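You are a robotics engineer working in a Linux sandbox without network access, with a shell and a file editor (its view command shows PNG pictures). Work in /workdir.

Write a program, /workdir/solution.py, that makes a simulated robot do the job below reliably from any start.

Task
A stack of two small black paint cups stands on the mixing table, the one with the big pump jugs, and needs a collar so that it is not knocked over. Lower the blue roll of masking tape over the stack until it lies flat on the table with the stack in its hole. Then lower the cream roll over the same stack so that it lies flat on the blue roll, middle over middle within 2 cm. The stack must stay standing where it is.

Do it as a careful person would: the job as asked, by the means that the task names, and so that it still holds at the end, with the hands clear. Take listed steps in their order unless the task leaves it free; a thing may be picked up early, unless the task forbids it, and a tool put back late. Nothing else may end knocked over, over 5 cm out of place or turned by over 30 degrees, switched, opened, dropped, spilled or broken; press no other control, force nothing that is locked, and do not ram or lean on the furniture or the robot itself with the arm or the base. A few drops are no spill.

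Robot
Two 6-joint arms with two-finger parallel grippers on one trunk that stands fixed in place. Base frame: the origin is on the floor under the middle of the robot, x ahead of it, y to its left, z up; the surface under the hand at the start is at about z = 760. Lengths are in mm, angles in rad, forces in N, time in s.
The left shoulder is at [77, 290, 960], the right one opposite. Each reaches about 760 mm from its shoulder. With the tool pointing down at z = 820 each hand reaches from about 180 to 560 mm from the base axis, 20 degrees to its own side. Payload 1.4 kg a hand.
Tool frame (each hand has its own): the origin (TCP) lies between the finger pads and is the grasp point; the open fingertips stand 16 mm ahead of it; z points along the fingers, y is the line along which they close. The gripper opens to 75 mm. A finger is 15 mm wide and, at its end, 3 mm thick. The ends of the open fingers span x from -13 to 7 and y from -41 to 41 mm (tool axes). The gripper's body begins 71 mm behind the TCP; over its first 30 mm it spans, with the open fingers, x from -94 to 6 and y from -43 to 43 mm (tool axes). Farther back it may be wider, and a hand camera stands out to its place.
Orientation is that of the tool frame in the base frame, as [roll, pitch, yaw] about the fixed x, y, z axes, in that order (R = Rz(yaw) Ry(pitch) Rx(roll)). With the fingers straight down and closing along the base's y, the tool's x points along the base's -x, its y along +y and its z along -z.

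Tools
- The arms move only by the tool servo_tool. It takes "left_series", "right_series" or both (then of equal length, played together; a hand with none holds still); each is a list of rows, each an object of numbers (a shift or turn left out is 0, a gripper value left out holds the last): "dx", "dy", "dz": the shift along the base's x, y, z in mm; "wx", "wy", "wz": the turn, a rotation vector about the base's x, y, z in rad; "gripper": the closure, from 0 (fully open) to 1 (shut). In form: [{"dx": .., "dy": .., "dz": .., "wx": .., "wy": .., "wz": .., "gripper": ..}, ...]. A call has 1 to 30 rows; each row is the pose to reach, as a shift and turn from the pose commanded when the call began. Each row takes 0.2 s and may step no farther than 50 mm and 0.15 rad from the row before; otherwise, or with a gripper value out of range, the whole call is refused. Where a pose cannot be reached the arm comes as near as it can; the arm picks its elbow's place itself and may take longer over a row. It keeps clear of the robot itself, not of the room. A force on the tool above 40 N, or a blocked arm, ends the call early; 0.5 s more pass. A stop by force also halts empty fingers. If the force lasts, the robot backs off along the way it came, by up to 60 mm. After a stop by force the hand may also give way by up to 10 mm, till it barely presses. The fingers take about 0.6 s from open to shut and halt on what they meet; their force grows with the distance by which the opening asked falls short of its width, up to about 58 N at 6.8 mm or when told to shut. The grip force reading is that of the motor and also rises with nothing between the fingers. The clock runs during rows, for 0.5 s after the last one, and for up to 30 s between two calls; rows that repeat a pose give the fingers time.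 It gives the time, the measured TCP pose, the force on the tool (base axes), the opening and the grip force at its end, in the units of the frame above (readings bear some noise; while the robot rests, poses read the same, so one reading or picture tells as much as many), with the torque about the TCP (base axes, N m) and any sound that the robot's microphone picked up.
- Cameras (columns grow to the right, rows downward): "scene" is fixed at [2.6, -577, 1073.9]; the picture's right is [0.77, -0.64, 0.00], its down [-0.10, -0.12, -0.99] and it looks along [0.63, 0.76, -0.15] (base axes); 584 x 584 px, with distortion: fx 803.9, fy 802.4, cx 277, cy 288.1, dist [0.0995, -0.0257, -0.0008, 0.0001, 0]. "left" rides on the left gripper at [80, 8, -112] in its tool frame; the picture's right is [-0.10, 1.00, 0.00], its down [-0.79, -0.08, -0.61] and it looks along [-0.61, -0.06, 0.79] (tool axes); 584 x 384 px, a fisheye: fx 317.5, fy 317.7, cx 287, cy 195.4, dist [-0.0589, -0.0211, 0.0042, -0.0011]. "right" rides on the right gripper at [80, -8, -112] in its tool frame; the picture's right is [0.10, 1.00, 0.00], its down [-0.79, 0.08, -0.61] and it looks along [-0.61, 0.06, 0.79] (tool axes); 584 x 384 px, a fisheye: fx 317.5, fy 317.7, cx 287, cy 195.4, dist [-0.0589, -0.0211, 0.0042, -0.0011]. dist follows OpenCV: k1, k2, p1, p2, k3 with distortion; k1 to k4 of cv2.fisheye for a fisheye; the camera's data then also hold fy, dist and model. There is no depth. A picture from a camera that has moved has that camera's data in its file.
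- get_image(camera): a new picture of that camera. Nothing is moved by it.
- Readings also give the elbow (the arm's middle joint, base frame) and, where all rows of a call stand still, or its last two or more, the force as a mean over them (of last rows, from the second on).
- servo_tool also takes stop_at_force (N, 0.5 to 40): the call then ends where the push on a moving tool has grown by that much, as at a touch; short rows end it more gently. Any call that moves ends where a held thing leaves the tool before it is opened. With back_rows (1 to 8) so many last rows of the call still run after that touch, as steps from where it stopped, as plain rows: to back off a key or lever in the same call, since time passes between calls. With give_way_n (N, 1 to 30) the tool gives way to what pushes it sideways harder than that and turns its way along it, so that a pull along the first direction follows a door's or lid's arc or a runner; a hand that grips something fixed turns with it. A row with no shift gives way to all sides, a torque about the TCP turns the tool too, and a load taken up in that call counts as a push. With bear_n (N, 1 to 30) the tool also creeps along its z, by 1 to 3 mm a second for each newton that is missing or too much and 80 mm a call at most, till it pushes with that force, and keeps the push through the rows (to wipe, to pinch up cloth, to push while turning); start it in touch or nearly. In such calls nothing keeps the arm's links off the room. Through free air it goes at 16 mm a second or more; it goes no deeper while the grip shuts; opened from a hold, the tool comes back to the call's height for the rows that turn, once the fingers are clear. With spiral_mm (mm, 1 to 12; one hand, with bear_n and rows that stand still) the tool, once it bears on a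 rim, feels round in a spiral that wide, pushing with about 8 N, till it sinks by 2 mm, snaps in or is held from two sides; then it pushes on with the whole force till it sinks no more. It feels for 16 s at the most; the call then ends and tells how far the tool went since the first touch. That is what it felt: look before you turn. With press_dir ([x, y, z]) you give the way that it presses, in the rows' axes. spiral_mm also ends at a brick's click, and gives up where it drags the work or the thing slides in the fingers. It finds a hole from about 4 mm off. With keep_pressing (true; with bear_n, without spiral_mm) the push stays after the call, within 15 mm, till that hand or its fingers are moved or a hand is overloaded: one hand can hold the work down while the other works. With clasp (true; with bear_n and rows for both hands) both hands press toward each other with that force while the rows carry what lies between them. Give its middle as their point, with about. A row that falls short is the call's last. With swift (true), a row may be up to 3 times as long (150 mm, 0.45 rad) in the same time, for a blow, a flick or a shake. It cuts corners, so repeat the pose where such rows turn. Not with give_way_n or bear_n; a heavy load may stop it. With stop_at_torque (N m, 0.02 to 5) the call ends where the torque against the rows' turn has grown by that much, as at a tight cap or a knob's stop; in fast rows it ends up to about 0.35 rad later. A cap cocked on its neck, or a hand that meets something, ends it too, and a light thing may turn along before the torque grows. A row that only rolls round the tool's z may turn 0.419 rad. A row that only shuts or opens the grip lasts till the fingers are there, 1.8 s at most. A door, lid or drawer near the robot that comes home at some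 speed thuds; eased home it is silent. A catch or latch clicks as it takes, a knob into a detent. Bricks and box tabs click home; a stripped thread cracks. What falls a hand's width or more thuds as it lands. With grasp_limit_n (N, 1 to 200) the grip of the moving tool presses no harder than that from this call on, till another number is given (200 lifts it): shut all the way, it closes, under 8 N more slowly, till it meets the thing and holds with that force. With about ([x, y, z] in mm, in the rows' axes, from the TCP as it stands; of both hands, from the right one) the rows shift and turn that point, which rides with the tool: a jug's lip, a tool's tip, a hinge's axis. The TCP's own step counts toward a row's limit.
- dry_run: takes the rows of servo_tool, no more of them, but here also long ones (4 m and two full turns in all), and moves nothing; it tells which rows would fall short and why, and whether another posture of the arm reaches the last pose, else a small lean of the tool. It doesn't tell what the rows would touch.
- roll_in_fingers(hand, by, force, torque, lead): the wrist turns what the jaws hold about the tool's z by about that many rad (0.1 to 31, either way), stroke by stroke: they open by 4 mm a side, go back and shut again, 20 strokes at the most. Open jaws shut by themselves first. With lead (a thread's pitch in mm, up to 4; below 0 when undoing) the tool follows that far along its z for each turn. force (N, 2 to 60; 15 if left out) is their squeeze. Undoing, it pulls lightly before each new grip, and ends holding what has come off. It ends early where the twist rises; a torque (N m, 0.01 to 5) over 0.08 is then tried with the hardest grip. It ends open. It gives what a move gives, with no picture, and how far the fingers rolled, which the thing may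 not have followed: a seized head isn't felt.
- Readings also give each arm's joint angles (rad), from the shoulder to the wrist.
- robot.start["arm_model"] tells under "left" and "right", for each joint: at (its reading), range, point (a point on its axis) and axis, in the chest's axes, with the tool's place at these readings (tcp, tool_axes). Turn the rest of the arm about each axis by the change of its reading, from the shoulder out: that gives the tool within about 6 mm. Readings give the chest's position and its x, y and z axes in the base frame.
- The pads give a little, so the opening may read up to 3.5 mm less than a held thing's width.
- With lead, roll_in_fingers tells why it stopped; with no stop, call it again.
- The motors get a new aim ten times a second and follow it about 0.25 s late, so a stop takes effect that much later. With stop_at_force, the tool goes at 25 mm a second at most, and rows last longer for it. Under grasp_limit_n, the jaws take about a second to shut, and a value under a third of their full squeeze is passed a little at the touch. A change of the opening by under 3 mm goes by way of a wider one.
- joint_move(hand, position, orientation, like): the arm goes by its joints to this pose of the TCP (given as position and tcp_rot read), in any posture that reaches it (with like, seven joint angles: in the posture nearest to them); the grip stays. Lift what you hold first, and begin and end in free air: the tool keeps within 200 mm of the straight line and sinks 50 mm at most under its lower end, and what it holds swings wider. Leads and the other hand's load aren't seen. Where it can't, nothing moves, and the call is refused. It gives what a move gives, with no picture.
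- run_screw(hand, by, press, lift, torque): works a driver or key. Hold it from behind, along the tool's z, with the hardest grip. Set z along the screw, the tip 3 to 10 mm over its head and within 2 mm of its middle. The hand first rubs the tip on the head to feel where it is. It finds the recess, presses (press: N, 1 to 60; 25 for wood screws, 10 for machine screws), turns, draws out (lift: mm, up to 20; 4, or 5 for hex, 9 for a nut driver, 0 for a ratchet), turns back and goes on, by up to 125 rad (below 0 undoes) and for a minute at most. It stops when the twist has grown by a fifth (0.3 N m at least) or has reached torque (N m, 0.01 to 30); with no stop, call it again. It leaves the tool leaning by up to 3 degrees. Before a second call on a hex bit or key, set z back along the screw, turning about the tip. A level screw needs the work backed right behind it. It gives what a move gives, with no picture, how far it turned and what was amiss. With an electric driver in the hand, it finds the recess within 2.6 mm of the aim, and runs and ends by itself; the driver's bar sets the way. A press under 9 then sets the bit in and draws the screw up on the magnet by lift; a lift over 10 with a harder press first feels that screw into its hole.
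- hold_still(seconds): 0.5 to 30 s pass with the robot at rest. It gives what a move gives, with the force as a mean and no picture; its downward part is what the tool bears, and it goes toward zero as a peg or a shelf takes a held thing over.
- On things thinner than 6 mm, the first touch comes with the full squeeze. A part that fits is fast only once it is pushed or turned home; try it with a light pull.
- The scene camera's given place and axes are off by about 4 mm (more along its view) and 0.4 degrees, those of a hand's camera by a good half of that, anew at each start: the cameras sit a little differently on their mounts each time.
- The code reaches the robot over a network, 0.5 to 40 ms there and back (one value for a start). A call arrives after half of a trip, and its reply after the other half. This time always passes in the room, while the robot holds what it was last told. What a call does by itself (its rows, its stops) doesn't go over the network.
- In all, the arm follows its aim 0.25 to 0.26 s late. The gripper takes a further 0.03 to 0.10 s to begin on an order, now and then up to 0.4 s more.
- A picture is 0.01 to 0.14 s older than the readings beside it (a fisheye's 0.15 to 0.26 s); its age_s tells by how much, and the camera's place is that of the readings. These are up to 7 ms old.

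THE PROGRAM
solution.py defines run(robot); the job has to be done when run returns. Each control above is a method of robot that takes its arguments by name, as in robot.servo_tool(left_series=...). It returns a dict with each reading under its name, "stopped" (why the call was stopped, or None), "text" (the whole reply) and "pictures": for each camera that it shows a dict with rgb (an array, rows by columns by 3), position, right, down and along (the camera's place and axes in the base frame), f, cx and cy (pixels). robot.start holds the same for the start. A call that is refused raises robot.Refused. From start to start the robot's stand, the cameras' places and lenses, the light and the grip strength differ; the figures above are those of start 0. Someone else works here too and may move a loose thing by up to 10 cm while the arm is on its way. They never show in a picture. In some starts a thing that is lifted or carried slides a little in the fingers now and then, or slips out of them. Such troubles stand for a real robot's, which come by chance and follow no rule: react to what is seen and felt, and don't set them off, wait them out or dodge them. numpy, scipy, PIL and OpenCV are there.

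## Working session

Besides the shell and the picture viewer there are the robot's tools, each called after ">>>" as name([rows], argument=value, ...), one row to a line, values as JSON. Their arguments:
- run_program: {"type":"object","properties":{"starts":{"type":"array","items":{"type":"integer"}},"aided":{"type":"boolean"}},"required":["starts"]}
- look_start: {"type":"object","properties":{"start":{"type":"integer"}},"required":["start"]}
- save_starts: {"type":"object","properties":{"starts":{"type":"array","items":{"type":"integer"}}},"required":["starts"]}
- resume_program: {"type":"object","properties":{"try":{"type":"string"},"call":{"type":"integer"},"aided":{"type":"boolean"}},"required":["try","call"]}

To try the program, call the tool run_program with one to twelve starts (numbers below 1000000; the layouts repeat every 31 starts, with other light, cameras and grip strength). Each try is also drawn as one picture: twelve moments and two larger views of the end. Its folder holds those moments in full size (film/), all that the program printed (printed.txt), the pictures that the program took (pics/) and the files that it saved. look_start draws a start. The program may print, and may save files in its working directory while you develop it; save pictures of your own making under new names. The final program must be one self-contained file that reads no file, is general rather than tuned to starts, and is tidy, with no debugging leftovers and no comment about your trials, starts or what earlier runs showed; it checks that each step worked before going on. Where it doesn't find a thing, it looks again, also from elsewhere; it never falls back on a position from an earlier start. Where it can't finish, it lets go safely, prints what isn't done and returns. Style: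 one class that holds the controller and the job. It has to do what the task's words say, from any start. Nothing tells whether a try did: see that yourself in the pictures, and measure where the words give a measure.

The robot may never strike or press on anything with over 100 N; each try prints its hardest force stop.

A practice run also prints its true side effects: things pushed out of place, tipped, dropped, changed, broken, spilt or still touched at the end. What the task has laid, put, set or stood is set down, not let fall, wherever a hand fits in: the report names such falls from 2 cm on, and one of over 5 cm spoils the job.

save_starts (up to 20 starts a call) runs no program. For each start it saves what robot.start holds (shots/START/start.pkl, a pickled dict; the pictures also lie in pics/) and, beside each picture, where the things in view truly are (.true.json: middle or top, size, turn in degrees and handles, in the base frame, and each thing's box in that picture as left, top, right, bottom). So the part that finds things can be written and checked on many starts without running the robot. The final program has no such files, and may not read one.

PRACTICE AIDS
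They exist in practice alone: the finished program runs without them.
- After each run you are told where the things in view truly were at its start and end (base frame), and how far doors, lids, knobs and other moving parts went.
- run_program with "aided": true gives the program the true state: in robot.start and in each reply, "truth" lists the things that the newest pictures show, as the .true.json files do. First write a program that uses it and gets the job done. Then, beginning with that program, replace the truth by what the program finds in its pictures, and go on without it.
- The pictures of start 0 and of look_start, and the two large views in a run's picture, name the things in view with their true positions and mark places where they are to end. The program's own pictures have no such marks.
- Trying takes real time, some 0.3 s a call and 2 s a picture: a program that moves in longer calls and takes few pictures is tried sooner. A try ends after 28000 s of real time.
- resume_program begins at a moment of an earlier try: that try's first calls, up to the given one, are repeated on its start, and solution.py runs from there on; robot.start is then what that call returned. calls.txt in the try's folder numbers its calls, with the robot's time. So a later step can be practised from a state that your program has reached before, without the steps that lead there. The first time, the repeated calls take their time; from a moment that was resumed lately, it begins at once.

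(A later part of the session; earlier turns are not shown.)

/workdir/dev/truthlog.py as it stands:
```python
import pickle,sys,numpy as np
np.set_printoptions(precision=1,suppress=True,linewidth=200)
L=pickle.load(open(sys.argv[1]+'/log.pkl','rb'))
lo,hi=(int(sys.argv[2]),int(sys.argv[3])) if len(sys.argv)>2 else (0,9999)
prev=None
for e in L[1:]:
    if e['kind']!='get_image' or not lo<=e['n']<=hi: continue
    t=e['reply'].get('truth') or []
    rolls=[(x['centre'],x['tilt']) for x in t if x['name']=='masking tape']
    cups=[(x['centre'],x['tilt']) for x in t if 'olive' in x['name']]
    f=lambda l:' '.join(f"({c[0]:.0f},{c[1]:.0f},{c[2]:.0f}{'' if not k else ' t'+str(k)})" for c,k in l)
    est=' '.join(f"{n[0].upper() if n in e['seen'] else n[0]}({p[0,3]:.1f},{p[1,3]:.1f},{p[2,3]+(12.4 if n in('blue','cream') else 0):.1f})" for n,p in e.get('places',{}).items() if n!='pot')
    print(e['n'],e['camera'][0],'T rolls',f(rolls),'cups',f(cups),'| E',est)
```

```bash
cd /workdir; nproc; free -g | head -2; for s in 3 4; do echo == $s; python3 dev/truthlog.py runs/007_start$s 0 75 | cut -c1-200; done
```

```text
2
               total        used        free      shared  buff/cache   available
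Mem:               3           0           3           0           0           3
== 3
2 s T rolls (590,-10,788) (620,110,788) cups (440,-100,796) (440,-100,771) | E B(588.9,-7.2,789.5) C(622.0,113.9,791.6) S(435.8,-98.4,759.9)
3 l T rolls (590,-10,788) (620,110,788) cups (440,-100,796) (440,-100,771) | E B(590.2,-12.4,788.1) C(623.6,109.5,790.9) S(437.9,-104.4,759.9)
4 r T rolls (590,-10,788) (620,110,788) cups (440,-100,796) (440,-100,771) | E b(590.4,-11.8,788.0) c(623.8,110.0,790.9) s(438.2,-103.8,759.9)
6 l T rolls (590,-10,788) (620,110,788) cups (440,-100,796) (440,-100,771) | E B(591.0,-9.5,788.7) C(622.7,111.6,790.0) S(437.9,-100.8,759.8)
8 l T rolls (590,-10,788) (620,110,788) cups (440,-100,796) (440,-100,771) | E B(591.3,-8.8,788.9) C(622.8,111.8,789.6) S(438.5,-100.0,759.8)
10 l T rolls (590,-10,788) (620,110,788) cups (440,-100,796) (440,-100,771) | E B(591.2,-8.5,789.0) C(622.7,111.9,789.6) S(438.4,-99.8,759.7)
12 l T rolls (590,-10,788) (620,110,788) cups (440,-100,796) (440,-100,771) | E B(591.3,-8.3,789.1) C(622.7,112.0,789.7) S(438.6,-99.5,759.7)
14 l T rolls (590,-10,788) (620,110,788) cups (440,-100,796) (440,-100,771) | E B(591.5,-8.1,789.3) C(622.9,112.1,789.9) S(438.8,-99.3,759.7)
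16 l T rolls (590,-10,788) (620,110,788) cups (440,-100,796) (440,-100,771) | E B(591.5,-7.9,789.3) C(622.9,112.2,790.0) S(438.8,-99.1,759.7)
20 l T rolls (587,-7,849 t2) (620,110,788) cups (440,-100,796) (440,-100,771) | E B(589.1,-4.8,849.8) C(623.0,112.2,790.1) S(438.8,-99.1,759.6)
22 l T rolls (378,-156,841 t2) (620,110,788) cups (440,-100,796) (440,-100,771) | E B(374.0,-153.8,845.6) c(623.2,112.0,790.3) S(439.3,-99.7,759.6)
24 l T rolls (398,-134,826 t3) (620,110,788) cups (440,-100,796) (440,-100,771) | E B(395.5,-131.0,829.5) c(623.3,111.8,790.3) S(439.6,-99.9,759.6)
26 l T rolls (433,-103,832 t2) (620,110,788) cups (440,-100,796) (440,-100,771) | E B(430.5,-100.6,835.4) c(623.4,111.8,790.3) S(439.7,-100.0,759.4)
28 l T rolls (435,-106,828 t1) (620,110,788) cups (440,-100,796) (440,-100,771) | E B(433.1,-103.8,831.5) c(623.4,111.8,790.2) S(439.7,-100.0,759.3)
30 l T rolls (439,-108,825 t1) (620,110,788) cups (440,-100,796) (440,-100,771) | E B(436.8,-106.2,828.6) c(623.4,111.8,790.2) S(439.6,-100.0,759.2)
32 l T rolls (440,-104,819 t1) (620,110,788) cups (440,-100,796) (440,-100,771) | E B(437.2,-102.6,822.9) c(623.4,111.8,790.2) S(439.6,-100.1,759.1)
34 l T rolls (440,-105,814 t2) (620,110,788) cups (440,-100,796) (440,-100,771) | E B(437.0,-103.5,817.7) c(623.5,111.7,790.2) S(439.7,-100.3,759.1)
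36 l T rolls (440,-103,802 t1) (620,110,788) cups (440,-100,796) (440,-100,771) | E B(435.3,-101.3,805.9) c(623.5,111.7,790.1) S(439.7,-100.4,759.0)
38 l T rolls (441,-104,791 t2) (620,110,788) cups (440,-100,796) (440,-100,771) | E B(436.5,-101.8,795.1) c(623.5,111.6,790.1) S(439.8,-100.5,759.1)
40 l T rolls (442,-105,784 t2) (620,110,788) cups (440,-100,796) (440,-100,771) | E B(437.4,-103.2,788.3) c(623.6,111.6,790.1) S(439.9,-100.5,759.0)
42 l T rolls (443,-107,778 t2) (620,110,788) cups (440,-100,796) (440,-100,771) | E B(437.8,-104.5,781.0) c(623.4,111.8,790.1) S(439.7,-100.3,759.1)
44 l T rolls (444,-108,775 t2) (620,110,788) cups (440,-100,771) (441,-100,796) | E B(437.7,-105.4,776.1) c(622.9,112.3,790.1) S(439.2,-99.6,759.2)
51 l T rolls (443,-108,772) (620,110,788) cups (449,-95,796) (442,-99,771) | E B(436.7,-105.3,775.7) c(623.8,111.8,790.1) s(440.4,-100.3,759.3)
54 s T rolls (443,-108,772) (620,110,788) cups (449,-95,796) (442,-99,771) | E B(438.7,-106.3,772.2) C(621.2,113.2,790.3) s(438.1,-99.3,759.2)
55 l T rolls (443,-108,772) (620,110,788) cups (449,-95,796) (442,-99,771) | E b(438.7,-106.3,772.2) c(621.2,113.2,790.3) s(438.1,-99.3,759.2)
56 r T rolls (443,-108,772) (620,110,788) cups (449,-95,796) (442,-99,771) | E b(438.7,-106.3,772.2) c(621.2,113.2,790.3) s(438.1,-99.3,759.2)
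58 l T rolls (443,-108,772) (620,110,788) cups (449,-95,796) (442,-99,771) | E B(438.2,-106.1,772.6) C(619.4,113.0,789.7) s(436.9,-99.4,759.2)
61 r T rolls (443,-108,772) (620,110,788) cups (449,-95,796) (442,-99,771) | E B(438.9,-106.2,772.5) c(620.0,112.9,789.8) s(437.5,-99.6,759.1)
64 l T rolls (443,-108,772) (620,110,788) cups (449,-95,796) (442,-99,771) | E B(438.3,-106.1,772.4) C(619.0,113.1,789.5) S(751.6,-398.9,760.3)
66 s T rolls (443,-108,772) (620,110,788) cups (449,-95,796) (442,-99,771) | E B(438.5,-106.2,772.1) C(618.9,113.2,789.5) s(751.5,-398.8,760.3)
67 l T rolls (443,-108,772) (620,110,788) cups (449,-95,796) (442,-99,771) | E b(438.7,-106.3,772.0) C(619.0,113.1,789.6) s(753.8,-402.1,760.3)
68 r T rolls (443,-108,772) (620,110,788) cups (449,-95,796) (442,-99,771) | E B(439.1,-105.8,772.6) C(618.7,113.4,789.3) s(755.4,-401.3,760.3)
70 l T rolls (443,-108,772) (620,110,788) cups (449,-95,796) (442,-99,771) | E b(439.1,-105.8,772.6) c(618.7,113.4,789.3) s(755.4,-401.3,760.3)
73 r T rolls (443,-108,772) (620,110,788) cups (449,-95,796) (442,-99,771) | E B(439.4,-105.5,772.8) C(618.5,113.4,788.9) s(756.1,-400.5,760.3)
== 4
2 s T rolls (540,-60,788) (570,60,788) cups (390,-150,796) (390,-150,771) | E B(547.7,-47.7,792.3) C(576.2,68.8,794.9) S(399.2,-132.4,760.0)
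3 l T rolls (540,-60,788) (570,60,788) cups (390,-150,796) (390,-150,771) | E b(546.3,-50.9,788.9) C(576.0,67.7,790.3) S(395.4,-140.9,760.2)
4 r T rolls (540,-60,788) (570,60,788) cups (390,-150,796) (390,-150,771) | E B(545.8,-53.9,789.3) C(575.5,65.5,790.3) S(394.4,-144.1,760.0)
6 r T rolls (540,-60,788) (570,60,788) cups (390,-150,796) (390,-150,771) | E B(545.2,-53.2,789.1) C(574.4,65.8,790.4) s(393.8,-143.9,760.0)
8 r T rolls (540,-60,788) (570,60,788) cups (390,-150,796) (390,-150,771) | E B(545.0,-53.1,789.4) C(574.3,66.2,790.5) s(393.8,-143.7,760.0)
10 r T rolls (540,-60,788) (570,60,788) cups (390,-150,796) (390,-150,771) | E B(544.8,-53.2,789.5) C(574.1,66.3,790.5) s(393.7,-143.6,760.0)
12 r T rolls (540,-60,788) (570,60,788) cups (390,-150,796) (390,-150,771) | E B(544.7,-53.2,789.5) C(574.1,66.3,790.5) s(393.7,-143.6,760.0)
14 r T rolls (540,-60,788) (570,60,788) cups (390,-150,796) (390,-150,771) | E B(544.6,-53.2,789.5) C(574.0,66.4,790.4) s(393.6,-143.6,760.0)
16 r T rolls (540,-60,788) (570,60,788) cups (390,-150,796) (390,-150,771) | E B(544.7,-53.1,789.5) C(574.0,66.4,790.4) s(393.6,-143.6,760.0)
20 r T rolls (536,-63,841 t3) (570,60,788) cups (390,-150,796) (390,-150,771) | E B(540.4,-56.6,842.3) C(574.0,66.5,790.4) s(393.6,-143.4,760.0)
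22 r T rolls (348,-70,840 t2) (570,60,788) cups (390,-150,796) (390,-150,771) | E B(350.4,-66.1,840.6) C(574.0,65.8,789.8) S(393.4,-144.2,760.0)
24 r T rolls (366,-104,842 t1) (570,60,788) cups (390,-150,796) (390,-150,771) | E B(369.5,-101.2,841.3) C(574.0,65.7,789.7) S(393.2,-144.3,760.0)
26 r T rolls (384,-144,843 t2) (570,60,788) cups (390,-150,796) (390,-150,771) | E B(388.4,-139.8,843.4) C(574.0,65.7,790.1) s(393.5,-143.4,760.0)
28 r T rolls (388,-142,842) (570,60,788) cups (390,-150,796) (390,-150,771) | E B(390.8,-137.3,842.2) C(573.6,65.7,789.9) S(393.2,-143.8,760.0)
30 r T rolls (388,-144,832) (570,60,788) cups (390,-150,796) (390,-150,771) | E B(390.6,-139.1,832.4) C(573.5,65.7,789.8) s(393.2,-143.7,759.9)
32 r T rolls (389,-145,823) (570,60,788) cups (390,-150,796) (390,-150,771) | E B(390.3,-139.0,823.2) C(573.2,65.8,789.8) S(393.3,-143.6,759.9)
34 r T rolls (389,-145,813 t1) (570,60,788) cups (390,-150,796) (390,-150,771) | E B(390.7,-138.9,813.9) C(573.0,65.6,789.7) S(393.0,-143.8,759.8)
36 r T rolls (391,-145,805 t1) (570,60,788) cups (390,-150,796) (390,-150,771) | E B(391.8,-139.1,806.1) C(572.9,65.7,789.7) S(393.0,-143.7,759.7)
38 r T rolls (389,-146,796) (570,60,788) cups (390,-150,796) (390,-150,771) | E B(389.9,-140.1,796.8) c(572.8,65.7,789.7) S(393.0,-143.6,759.7)
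40 r T rolls (391,-146,787) (570,60,788) cups (390,-150,796) (390,-150,771) | E B(389.2,-139.2,787.8) c(572.6,66.3,790.2) S(393.0,-142.8,759.7)
42 r T rolls (391,-146,777) (570,60,788) cups (390,-150,796) (390,-150,771) | E B(390.0,-139.1,778.3) c(572.5,66.2,790.1) S(392.9,-142.8,759.7)
44 r T rolls (394,-144,773) (570,60,788) cups (390,-150,771) (391,-151,796) | E B(392.5,-137.2,773.9) c(572.4,66.1,789.8) S(392.8,-143.1,759.7)
51 r T rolls (394,-144,772) (570,60,788) cups (396,-158,796) (391,-152,771) | E B(393.2,-136.6,773.9) C(572.0,66.2,789.9) s(392.5,-142.9,759.7)
54 s T rolls (394,-144,772) (570,60,788) cups (396,-158,796) (391,-152,771) | E B(394.3,-136.9,772.9) C(571.2,66.6,789.8) s(391.9,-142.8,759.6)
55 l T rolls (394,-144,772) (570,60,788) cups (396,-158,796) (391,-152,771) | E B(394.5,-137.7,772.9) C(572.2,66.6,789.5) S(366.2,-111.3,759.6)
56 r T rolls (394,-144,772) (570,60,788) cups (396,-158,796) (391,-152,771) | E B(394.6,-137.6,772.8) C(572.2,66.7,789.7) s(366.2,-111.2,759.6)
58 r T rolls (394,-144,772) (570,60,788) cups (396,-158,796) (391,-152,771) | E B(394.5,-137.8,773.0) C(572.1,66.5,789.6) s(366.1,-111.5,759.6)
60 r T rolls (394,-144,772) (570,60,788) cups (396,-158,796) (391,-152,771) | E B(394.5,-137.7,773.1) C(571.9,66.6,789.6) s(366.2,-111.6,759.6)
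62 r T rolls (394,-145,772) (570,60,788) cups (409,-159,798 t17) (395,-152,777 t17) | E b(394.5,-137.7,773.0) C(572.0,66.5,789.6) s(366.2,-111.6,759.6)
66 s T rolls (394,-145,772) (570,60,788) cups (399,-160,796) (390,-152,771) | E B(394.7,-137.7,773.1) C(572.0,66.5,789.6) s(366.2,-111.6,759.6)
67 l T rolls (394,-145,772) (570,60,788) cups (399,-160,796) (390,-152,771) | E B(394.8,-138.0,773.1) C(572.5,66.6,789.4) S(367.8,-110.7,759.5)
68 r T rolls (394,-145,772) (570,60,788) cups (399,-160,796) (390,-152,771) | E B(394.7,-138.2,773.0) C(572.3,66.6,789.5) s(367.7,-110.9,759.5)
70 r T rolls (394,-145,772) (570,60,788) cups (399,-160,796) (390,-152,771) | E B(394.6,-138.2,773.1) C(572.0,66.5,789.5) s(367.6,-111.0,759.5)
72 r T rolls (394,-145,772) (570,60,788) cups (399,-160,796) (390,-152,771) | E B(394.6,-138.2,773.1) C(572.0,66.5,789.5) s(367.6,-111.0,759.5)
74 r T rolls (395,-145,772) (570,60,788) cups (409,-160,798 t16) (394,-152,776 t15) | E b(394.7,-138.1,773.1) C(572.0,66.4,789.5) s(367.6,-111.0,759.5)
```

```bash
cd /workdir && ls dev runs && cat dev/build.sh && cat dev/part1.py
```

```text
dev:
build.sh
c1.png
ch.py
crop1.py
data.pkl
data.py
dims.py
err.pkl
fr.py
job.py
kin.py
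m_right.png
m_scene.png
mont.py
ov.py
part1.py
part2.py
part2_v1.py
show.png
show.py
summ.py
t1.py
t2.py
t3.py
t4.py
t5.py
t6.py
tail.py
truthlog.py
vis0.py

runs:
002_start1
004_start2
005_start2
005_start4
006_start2
007_start0
007_start1
007_start2
007_start3
007_start4
007_start5
008_start0
009_start0
010_start0
011_start0
012_start0
013_start0
014_start0
015_start0
#!/bin/bash
cd /workdir; cat dev/part1.py dev/part2.py > dev/job.py
if [ "$1" = final ]; then cp dev/job.py solution.py; else cat dev/job.py dev/tail.py > solution.py; fi
python3 -c "import ast;ast.parse(open('solution.py').read())"
"""Collar a stack of two paint cups with the blue, then the cream roll of masking tape.

Each roll is pinched by its wall with a hand that leans back, which adds reach and keeps the
thick part of the inner finger away from the cups. The outlines of the rolls and of the stack
are fitted in the pictures, and one Kalman filter keeps their poses together with the errors of
the hands' readings. The roll goes down in short steps under the eye of the hand that holds it.

Lengths are in mm and angles in rad. A pose is a 4x4 matrix; a thing's frame lies in the middle
of its underside, with z along its axis.
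"""
import itertools
from types import SimpleNamespace

import cv2
import numpy as np
from numpy.linalg import inv, norm
from scipy.spatial.transform import Rotation

DEG = np.pi / 180
UP = np.array([0.0, 0.0, 1.0])
HANDS = ("left", "right")
ROLLS = ("blue", "cream")
THINGS = ROLLS + ("stack", "pot")

TABLE_Z = 760.0
ROLL_RADIUS, CORE_RADIUS, HOLE_RADIUS, ROLL_HEIGHT = 56.0, 41.0, 38.0, 25.0
LID_RADIUS, FOOT_RADIUS, CUP_FLARE, CUP_HEIGHT, RIM_HEIGHT = 28.3, 19.7, 0.22, 24.8, 22.3
STACK_HEIGHT = 50.0
POT_RADIUS, POT_HEIGHT = 42.7, 110.0
# Radius and height of the room that each thing takes; the pot's includes its brushes.
BULK = {"blue": (56, 25), "cream": (56, 25), "stack": (29, 50), "pot": (65, 225)}
WORK_AREA = ((220.0, 760.0), (-420.0, 260.0))

# What a fit may be off by: across the view (mm), along it (share of the distance), in tilt.
FIT_ERRORS = {"blue": (0.2, 0.008, 0.5 * DEG), "cream": (0.2, 0.008, 0.5 * DEG),
              "stack": (0.3, 0.02, 2.5 * DEG), "pot": (4.0, 0.05, 4 * DEG)}
# The share of a thing's visible outline that has to match for it to count as found.
LEAST_SUPPORT = {"blue": 0.62, "cream": 0.62, "stack": 0.62, "pot": 0.5}

GRIP_OPENING = 46.0
GRIP_DEPTH = 15.0
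# Height of a carried roll's underside, and how far the loaded hand hangs under its aim.
CARRY_Z = TABLE_Z + STACK_HEIGHT + 20
SAG = 5.0
# Places (x, y, z, heading, lean) for the left hand to look from; mirrored for the right one.
PARKING = (280, 300, 940, -35 * DEG, 30 * DEG)
LOOKOUTS = ((330, 170, 990, -25 * DEG, 10 * DEG), (380, 300, 1000, -5 * DEG, 20 * DEG),
            (270, 220, 1000, -65 * DEG, 5 * DEG))
# How far a roll is set off the stack's axis to make room for the finger in its hole.
FINGER_ROOM = {"blue": 4.5, "cream": 3.0}
# Balls (x, y, z, radius) in the tool frame that stand for the fingers, gripper and camera.
HAND_BALLS = np.array(
    [(x, side * y, z, radius) for side in (1, -1) for x, y, z, radius in
     ((0, 25, 12, 8), (-8, 28, -8, 14), (0, 35, -50, 16), (-45, 35, -45, 16), (-88, 35, -60, 16))]
    + [(80, 0, -112, 28), (-44, 0, -130, 55), (-44, 0, -220, 65)], float)

# Colour cues: weights on the relative change of red, green and blue across an edge, scaled so
# that a clear edge gives about 1. Relative changes don't depend on brightness or colour cast.
YELLOWER = np.array([0.5, 0.5, -1.0])
DARKER = np.full(3, -1 / 3)
CREAMIER = np.array([-0.5, 1.5, -1.0])
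BROWNER = np.array([1.0, -0.3, -1.0])
TAPE_CUES = {"blue": [-YELLOWER / 0.25], "cream": [CREAMIER / 0.05]}
CORE_CUES = {"blue": [YELLOWER / 0.25], "cream": [BROWNER / 0.08]}
FLOOR_CUES = [-YELLOWER / 0.06]
POT_CUES = [np.array([-1.0, 0.6, 0.4]) / 0.07]
CUP_CUES = [DARKER / 0.12, YELLOWER / 0.25, -YELLOWER / 0.15]


# ---------------------------------------------------------------------------------- geometry

def unit(vector):
    return vector / norm(vector, axis=-1, keepdims=True)


def pose_of(position, rotation=np.eye(3)):
    pose = np.eye(4)
    pose[:3, :3], pose[:3, 3] = rotation, position
    return pose


def nudged(pose, change):
    """The pose after a shift and a turn (six numbers) in its own axes."""
    return pose @ pose_of(change[:3], Rotation.from_rotvec(change[3:]).as_matrix())


def shifted(pose, shift):
    return pose_of(pose[:3, 3] + shift, pose[:3, :3])


def difference(start, end):
    """Shift and rotation vector, in base axes, that lead from one pose to another."""
    turn = Rotation.from_matrix(end[:3, :3] @ start[:3, :3].T).as_rotvec()
    return np.r_[end[:3, 3] - start[:3, 3], turn]


def transform(pose, points):
    return points @ pose[:3, :3].T + pose[:3, 3]


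def slant(pose):
    """Angle between a thing's axis and the vertical."""
    return np.arccos(np.clip(pose[2, 2], -1, 1))


def apart(one, other):
    """Level distance between two poses."""
    return norm(one[:2, 3] - other[:2, 3])


def inside_thing(name, points):
    """Which points, given in the thing's frame, lie in its material."""
    radius, z = np.hypot(points[..., 0], points[..., 1]), points[..., 2]
    if name in ROLLS:
        return (z > 0) & (z < ROLL_HEIGHT) & (radius > HOLE_RADIUS) & (radius < ROLL_RADIUS)
    if name == "pot":
        return (z > 0) & (z < POT_HEIGHT) & (radius < POT_RADIUS)
    level = z % CUP_HEIGHT
    width = np.where(abs(level - RIM_HEIGHT) < 1.0, LID_RADIUS, FOOT_RADIUS + CUP_FLARE * level)
    return (z > 0) & (z < CUP_HEIGHT + RIM_HEIGHT) & (radius < width)


def inside_hand(points, opening, margin=2.0):
    """Which points, given in the tool frame, lie in the wedge-shaped fingers or the gripper."""
    x, out, back = points[..., 0], abs(points[..., 1]) - opening / 2, 16 - points[..., 2]
    thickness = 3 + 0.1 * back + 0.003 * back ** 2
    width = 8 + 0.7 * back + 0.018 * np.maximum(back - 30, 0) ** 2
    finger = ((back > -margin) & (back < 80) & (out > -margin) & (out < thickness + margin)
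              & (x < 7 + margin) & (x > -width - margin))
    body = (back > 72) & (back < 260) & (abs(points[..., 1]) < 62) & (x > -96) & (x < 12)
    return finger | body


def level_axes(heading, axis=UP):
    """Columns: ahead along the heading, to its left, and the given axis."""
    left = unit(np.cross(axis, [np.cos(heading), np.sin(heading), 0.0]))
    return np.column_stack([np.cross(left, axis), left, axis])


def tool_axes(heading, lean, axis=UP):
    """A tool that points down the axis, with its fingertips swung ahead by lean."""
    swing = Rotation.from_rotvec([0, -lean, 0]).as_matrix()
    return level_axes(heading, axis) @ swing @ np.diag([-1.0, 1.0, -1.0])


def grip_pose(roll, heading, side, lean):
    """The tool pose that pinches a roll's wall on its left (side 1) or right (side -1)."""
    height = ROLL_HEIGHT - GRIP_DEPTH + 16 * np.cos(lean) + 7 * np.sin(lean)
    offset = level_axes(heading, roll[:3, 2]) @ [-4.4, side * 46.5, height]
    return pose_of(roll[:3, 3] + offset, tool_axes(heading, lean, roll[:3, 2]))


def lookout_pose(hand, x, y, z, heading, lean):
    side = 1 if hand == "left" else -1
    return pose_of([x, side * y, z], tool_axes(side * heading, lean))


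# ------------------------------------------------------------------------------------ vision

def project(picture, points):
    """Pixels of points given in the camera's frame."""
    x, y, z = points[..., 0], points[..., 1], points[..., 2]
    k = picture["dist"]
    if picture["model"] == "fisheye":
        off_axis = np.hypot(x, y) + 1e-9
        angle = np.arctan2(off_axis, z)
        scale = angle * np.polyval([k[3], k[2], k[1], k[0], 1], angle ** 2) / off_axis
        u, v = x * scale, y * scale
    else:
        x, y = x / np.maximum(z, 1), y / np.maximum(z, 1)
        square = x * x + y * y
        scale = np.polyval([k[4], k[1], k[0], 1], square)
        u = x * scale + 2 * k[2] * x * y + k[3] * (square + 2 * x * x)
        v = y * scale + 2 * k[3] * x * y + k[2] * (square + 2 * y * y)
    return np.stack([picture["cx"] + picture["f"] * u, picture["cy"] + picture["fy"] * v], -1)


def in_frame(picture, points, pixels):
    height, width = picture["rgb"].shape[:2]
    ahead = points[..., 2] > 0.55 * norm(points, axis=-1)
    return ahead & (pixels > 3).all(-1) & (pixels < [width - 4, height - 4]).all(-1)


def colours_at(image, pixels):
    pixels = np.clip(pixels, -1, 4000).astype(np.float32)
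    return cv2.remap(image, pixels[..., 0], pixels[..., 1], cv2.INTER_LINEAR,
                     borderMode=cv2.BORDER_REPLICATE)


def edges_of(name, eye):
    """The edges that a thing can show to an eye, all in the thing's frame.

    Each is (points, outward, along, free side, cues). The free side is 1 where the air lies
    outward of the edge, -1 where it lies inward, and 0 for a mere change of colour.
    """
    def radial(angles):
        return np.stack([np.cos(angles), np.sin(angles), 0 * angles], -1)

    def circle(radius, z):
        outward = radial(np.linspace(0, 2 * np.pi, int(1.7 * radius), endpoint=False))
        return radius * outward + z * UP, outward, np.cross(UP, outward)

    def flanks(radius, flare, low, high):
        z = np.tile(np.linspace(low, high, 5), 2)
        radii = radius + flare * (z - low)
        cosine = np.clip((radii + flare * (eye[2] - z)) / max(norm(eye[:2]), 1), -1, 1)
        outward = radial(np.arctan2(eye[1], eye[0]) + np.repeat([1, -1], 5) * np.arccos(cosine))
        return radii[:, None] * outward + z[:, None] * UP, outward, UP + flare * outward

    if name in ROLLS:
        outline = (circle(ROLL_RADIUS, ROLL_HEIGHT), circle(ROLL_RADIUS, 0),
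                   flanks(ROLL_RADIUS, 0, 3, ROLL_HEIGHT - 3))
        return [edge + (1, TAPE_CUES[name]) for edge in outline] + [
            circle(CORE_RADIUS, ROLL_HEIGHT) + (0, CORE_CUES[name]),
            circle(HOLE_RADIUS, 0) + (-1, FLOOR_CUES)]
    if name == "pot":
        outline = [circle(POT_RADIUS, z) for z in (0, POT_HEIGHT)]
        outline += [flanks(POT_RADIUS, 0, z, z + 16) for z in range(6, 90, 20)]
        return [edge + (1, POT_CUES) for edge in outline]
    outline = [circle(FOOT_RADIUS, 0.5)]
    for foot in (0, CUP_HEIGHT):
        outline += [circle(LID_RADIUS, foot + RIM_HEIGHT),
                    flanks(FOOT_RADIUS + 2 * CUP_FLARE, CUP_FLARE, foot + 2, foot + 17)]
    return [edge + (1, CUP_CUES) for edge in outline]


def visible_edges(view, name, pose, others):
    """Edge points of a thing that nothing known hides, and their share of its whole outline.

    The poses are in the camera's frame.
    """
    eye = inv(pose)[:3, 3]
    steps = np.r_[0.5:14:0.8, 14:150:3.0][None, :, None]
    found, whole = [], 0
    for points, outward, along, free, cues in edges_of(name, eye):
        probes = points + (free * outward if free else 0.5 * UP)
        sight = unit(eye - probes)[:, None] * steps
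        keep = ~inside_thing(name, probes[:, None] + sight).any(1)
        if free:
            keep &= ~inside_thing(name, probes[:, None] - sight).any(1)
        whole += keep.sum()
        rays = transform(pose, probes[:, None] + sight)
        for other, other_pose in others.items():
            keep &= ~inside_thing(other, transform(inv(other_pose), rays)).any(1)
        seen = transform(pose, points)
        if view.opening is not None:
            depths = np.arange(70.0, 170.0, 2.0)
            near = transform(view.mount, unit(seen)[:, None] * depths[None, :, None])
            before = depths < norm(seen, axis=1)[:, None]
            keep &= ~(inside_hand(near, view.opening) & before).any(1)
        keep &= in_frame(view.picture, seen, project(view.picture, seen))
        if keep.any():
            found.append((points[keep], outward[keep], along[keep], np.array(cues)))
    return found, sum(len(edge[0]) for edge in found) / max(whole, 1)


def match_edge(view, pose, edge, span):
    """Look across an edge, up to span pixels, for its cue: pixels, normals and weights."""
    points, outward, along, cues = edge
    pixels = project(view.picture, transform(pose, points))
    tangent = project(view.picture, transform(pose, points + along)) - pixels
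    away = project(view.picture, transform(pose, points + outward)) - pixels
    normals = unit(tangent[:, ::-1] * [-1, 1])
    normals *= np.where((normals * away).sum(1) < 0, -1, 1)[:, None]
    offsets = np.arange(-np.ceil(span) - 1.5, np.ceil(span) + 1.6, 0.5)
    lines = pixels[:, None] + normals[:, None] * offsets[None, :, None]
    colours = colours_at(view.sharp, lines)
    change = (colours[:, :-4] - colours[:, 4:]) / colours_at(view.smooth, lines[:, 2:-2])
    strength = (change @ cues.T).max(-1)
    before, middle, after = strength[:, :-2], strength[:, 1:-1], strength[:, 2:]
    offsets = offsets[3:-3]
    peaks = np.where((middle >= before) & (middle > after), np.minimum(middle, 2), 0)
    best = np.arange(len(points)), (peaks * np.exp(-0.5 * (offsets / span) ** 2)).argmax(1)
    curvature = np.minimum(before[best] - 2 * middle[best] + after[best], -1e-6)
    offset = offsets[best[1]] + 0.25 * np.clip((before[best] - after[best]) / curvature, -1, 1)
    return pixels + normals * offset[:, None], normals, np.clip(peaks[best] - 0.3, 0, 1)


def fit_thing(view, name, guess, others, doubt):
    """Fit a thing's outline to a picture, from a guess of its pose in the camera's frame.

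    doubt is the spread allowed to the guess: three shifts and two tilts. The result holds the
    pose, its covariance, the share of the outline in view and the share of that which matches.
    """
    per_mm = view.picture["f"] / norm(guess[:3, 3])
    change = np.zeros(5)

    def pose_at(values):
        return nudged(guess, np.r_[values, 0])

    def misses(values):
        pixels = project(view.picture, transform(pose_at(values), points))
        return ((pixels - targets) * normals).sum(1)

    first = np.clip(1.5 * doubt[0], 3, 9)
    for turn, reach in enumerate(np.geomspace(first, 1.2, 6)):
        if turn in (0, 3):
            edges, share = visible_edges(view, name, pose_at(change), others)
            if share < 0.15:
                return None
            points = np.concatenate([edge[0] for edge in edges])
        span = max(2.0, reach * per_mm)
        matches = [match_edge(view, pose_at(change), edge, span) for edge in edges]
        targets, normals, weights = map(np.concatenate, zip(*matches))
        for _ in range(3):
            miss = misses(change)
            slopes = np.stack([(misses(change + step) - miss) / 1e-4
                               for step in 1e-4 * np.eye(5)], 1)
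            trust = weights / (1 + (miss / (0.35 * span)) ** 2) / (0.5 * span) ** 2
            information = slopes.T @ (slopes * trust[:, None]) + np.diag(doubt ** -2.0)
            change -= np.linalg.solve(information, slopes.T @ (trust * miss) + change / doubt ** 2)
    support = np.mean((weights > 0.25) & (abs(misses(change)) < max(0.9, 0.7 * per_mm)))
    return SimpleNamespace(pose=pose_at(change), covariance=inv(information), share=share,
                           support=support)


def best_fit(fits, name):
    """The fit with the most support among those that show enough of the thing, or None."""
    good = [fit for fit in fits if fit and fit.support > LEAST_SUPPORT[name] and fit.share > 0.4]
    return max(good, key=lambda fit: fit.support, default=None)


def contrast_pairs(name):
    """Pairs of spots (radius, angle from the side facing the eye, height) and their cue."""
    near, far = np.linspace(-60, 60, 5) * DEG, np.linspace(90, 270, 7) * DEG
    if name in ROLLS:
        tape, core = TAPE_CUES[name][0], CORE_CUES[name][0]
        return ([((49, a, 25), (65, a, 27), tape) for a in far]
                + [((56, a, 10), (63, a, -4), tape) for a in near]
                + [((38, a, 19), (49, a, 25), core / 2) for a in far[1:-1]]
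                + [((38, a, 19), (49, a + np.pi, 25), core / 2) for a in far[1:-1]])
    if name == "pot":
        return ([((41, a, z), (52, np.copysign(np.pi / 2, a), z), POT_CUES[0] / 2)
                 for a in near[[0, 4]] for z in (20, 45, 70, 95)]
                + [((40, a, 10), (48, a, -5), POT_CUES[0] / 2) for a in near]
                + [((34, a, 108), (50, a, 116), POT_CUES[0] / 2) for a in far[1:-1]])
    dark = DARKER / 0.4
    return ([((21, a, 47), (38, a, 51), dark) for a in far]
            + [((21, a, z), (38, np.copysign(np.pi / 2, a), z), dark)
               for a in near[[0, 1, 3, 4]] for z in (8, 31)]
            + [((20, a, 7), (40, a, -2), dark) for a in near])


def likely_places(view, camera, name, area, heights, count):
    """The places in an area where the colours best suit an upright thing, best first."""
    grid = np.stack(np.meshgrid(np.arange(*area[0], 5.0), np.arange(*area[1], 5.0), [0.0]), -1)
    places = grid.reshape(-1, 3)
    toward = unit((camera[:3, 3] - places) * [1, 1, 0] + 1e-6)
    aside = np.cross(UP, toward)
    pairs = contrast_pairs(name)
    radius, angle, z = np.array([pair[:2] for pair in pairs], float).reshape(-1, 3).T
    spots = (places[:, None] + z[:, None] * UP + toward[:, None] * (radius * np.cos(angle))[:, None]
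             + aside[:, None] * (radius * np.sin(angle))[:, None])
    cues = np.array([pair[2] for pair in pairs])
    scores = []
    for height in heights:
        seen = transform(inv(camera), spots + height * UP)
        pixels = project(view.picture, seen)
        shades = np.log(colours_at(view.sharp, pixels))
        shown = in_frame(view.picture, seen, pixels)
        votes = np.clip(((shades[:, 0::2] - shades[:, 1::2]) * cues).sum(-1), -1, 1)
        scores.append((votes * (shown[:, 0::2] & shown[:, 1::2])).mean(1))
    score, level = np.max(scores, 0), np.argmax(scores, 0)
    best = []
    while len(best) < count and score.max() > 0.3:
        index = score.argmax()
        best.append(places[index] + heights[level[index]] * UP)
        score[norm(places - places[index], axis=1) < 14] = 0
    return best


def make_view(picture, tool=None, opening=None):
    """A picture made ready for fitting; tool is the read pose of the hand that took it."""
    axes = np.array([picture["right"], picture["down"], picture["along"]]).T
    camera = pose_of(picture["position"], Rotation.from_matrix(axes).as_matrix())
    anchor = camera if tool is None else tool
    image = picture["rgb"].astype(np.float32) + 8
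    return SimpleNamespace(picture=picture, anchor=anchor, mount=inv(anchor) @ camera,
                           opening=opening, sharp=cv2.GaussianBlur(image, (0, 0), 0.7),
                           smooth=cv2.GaussianBlur(image, (0, 0), 4.0))
```

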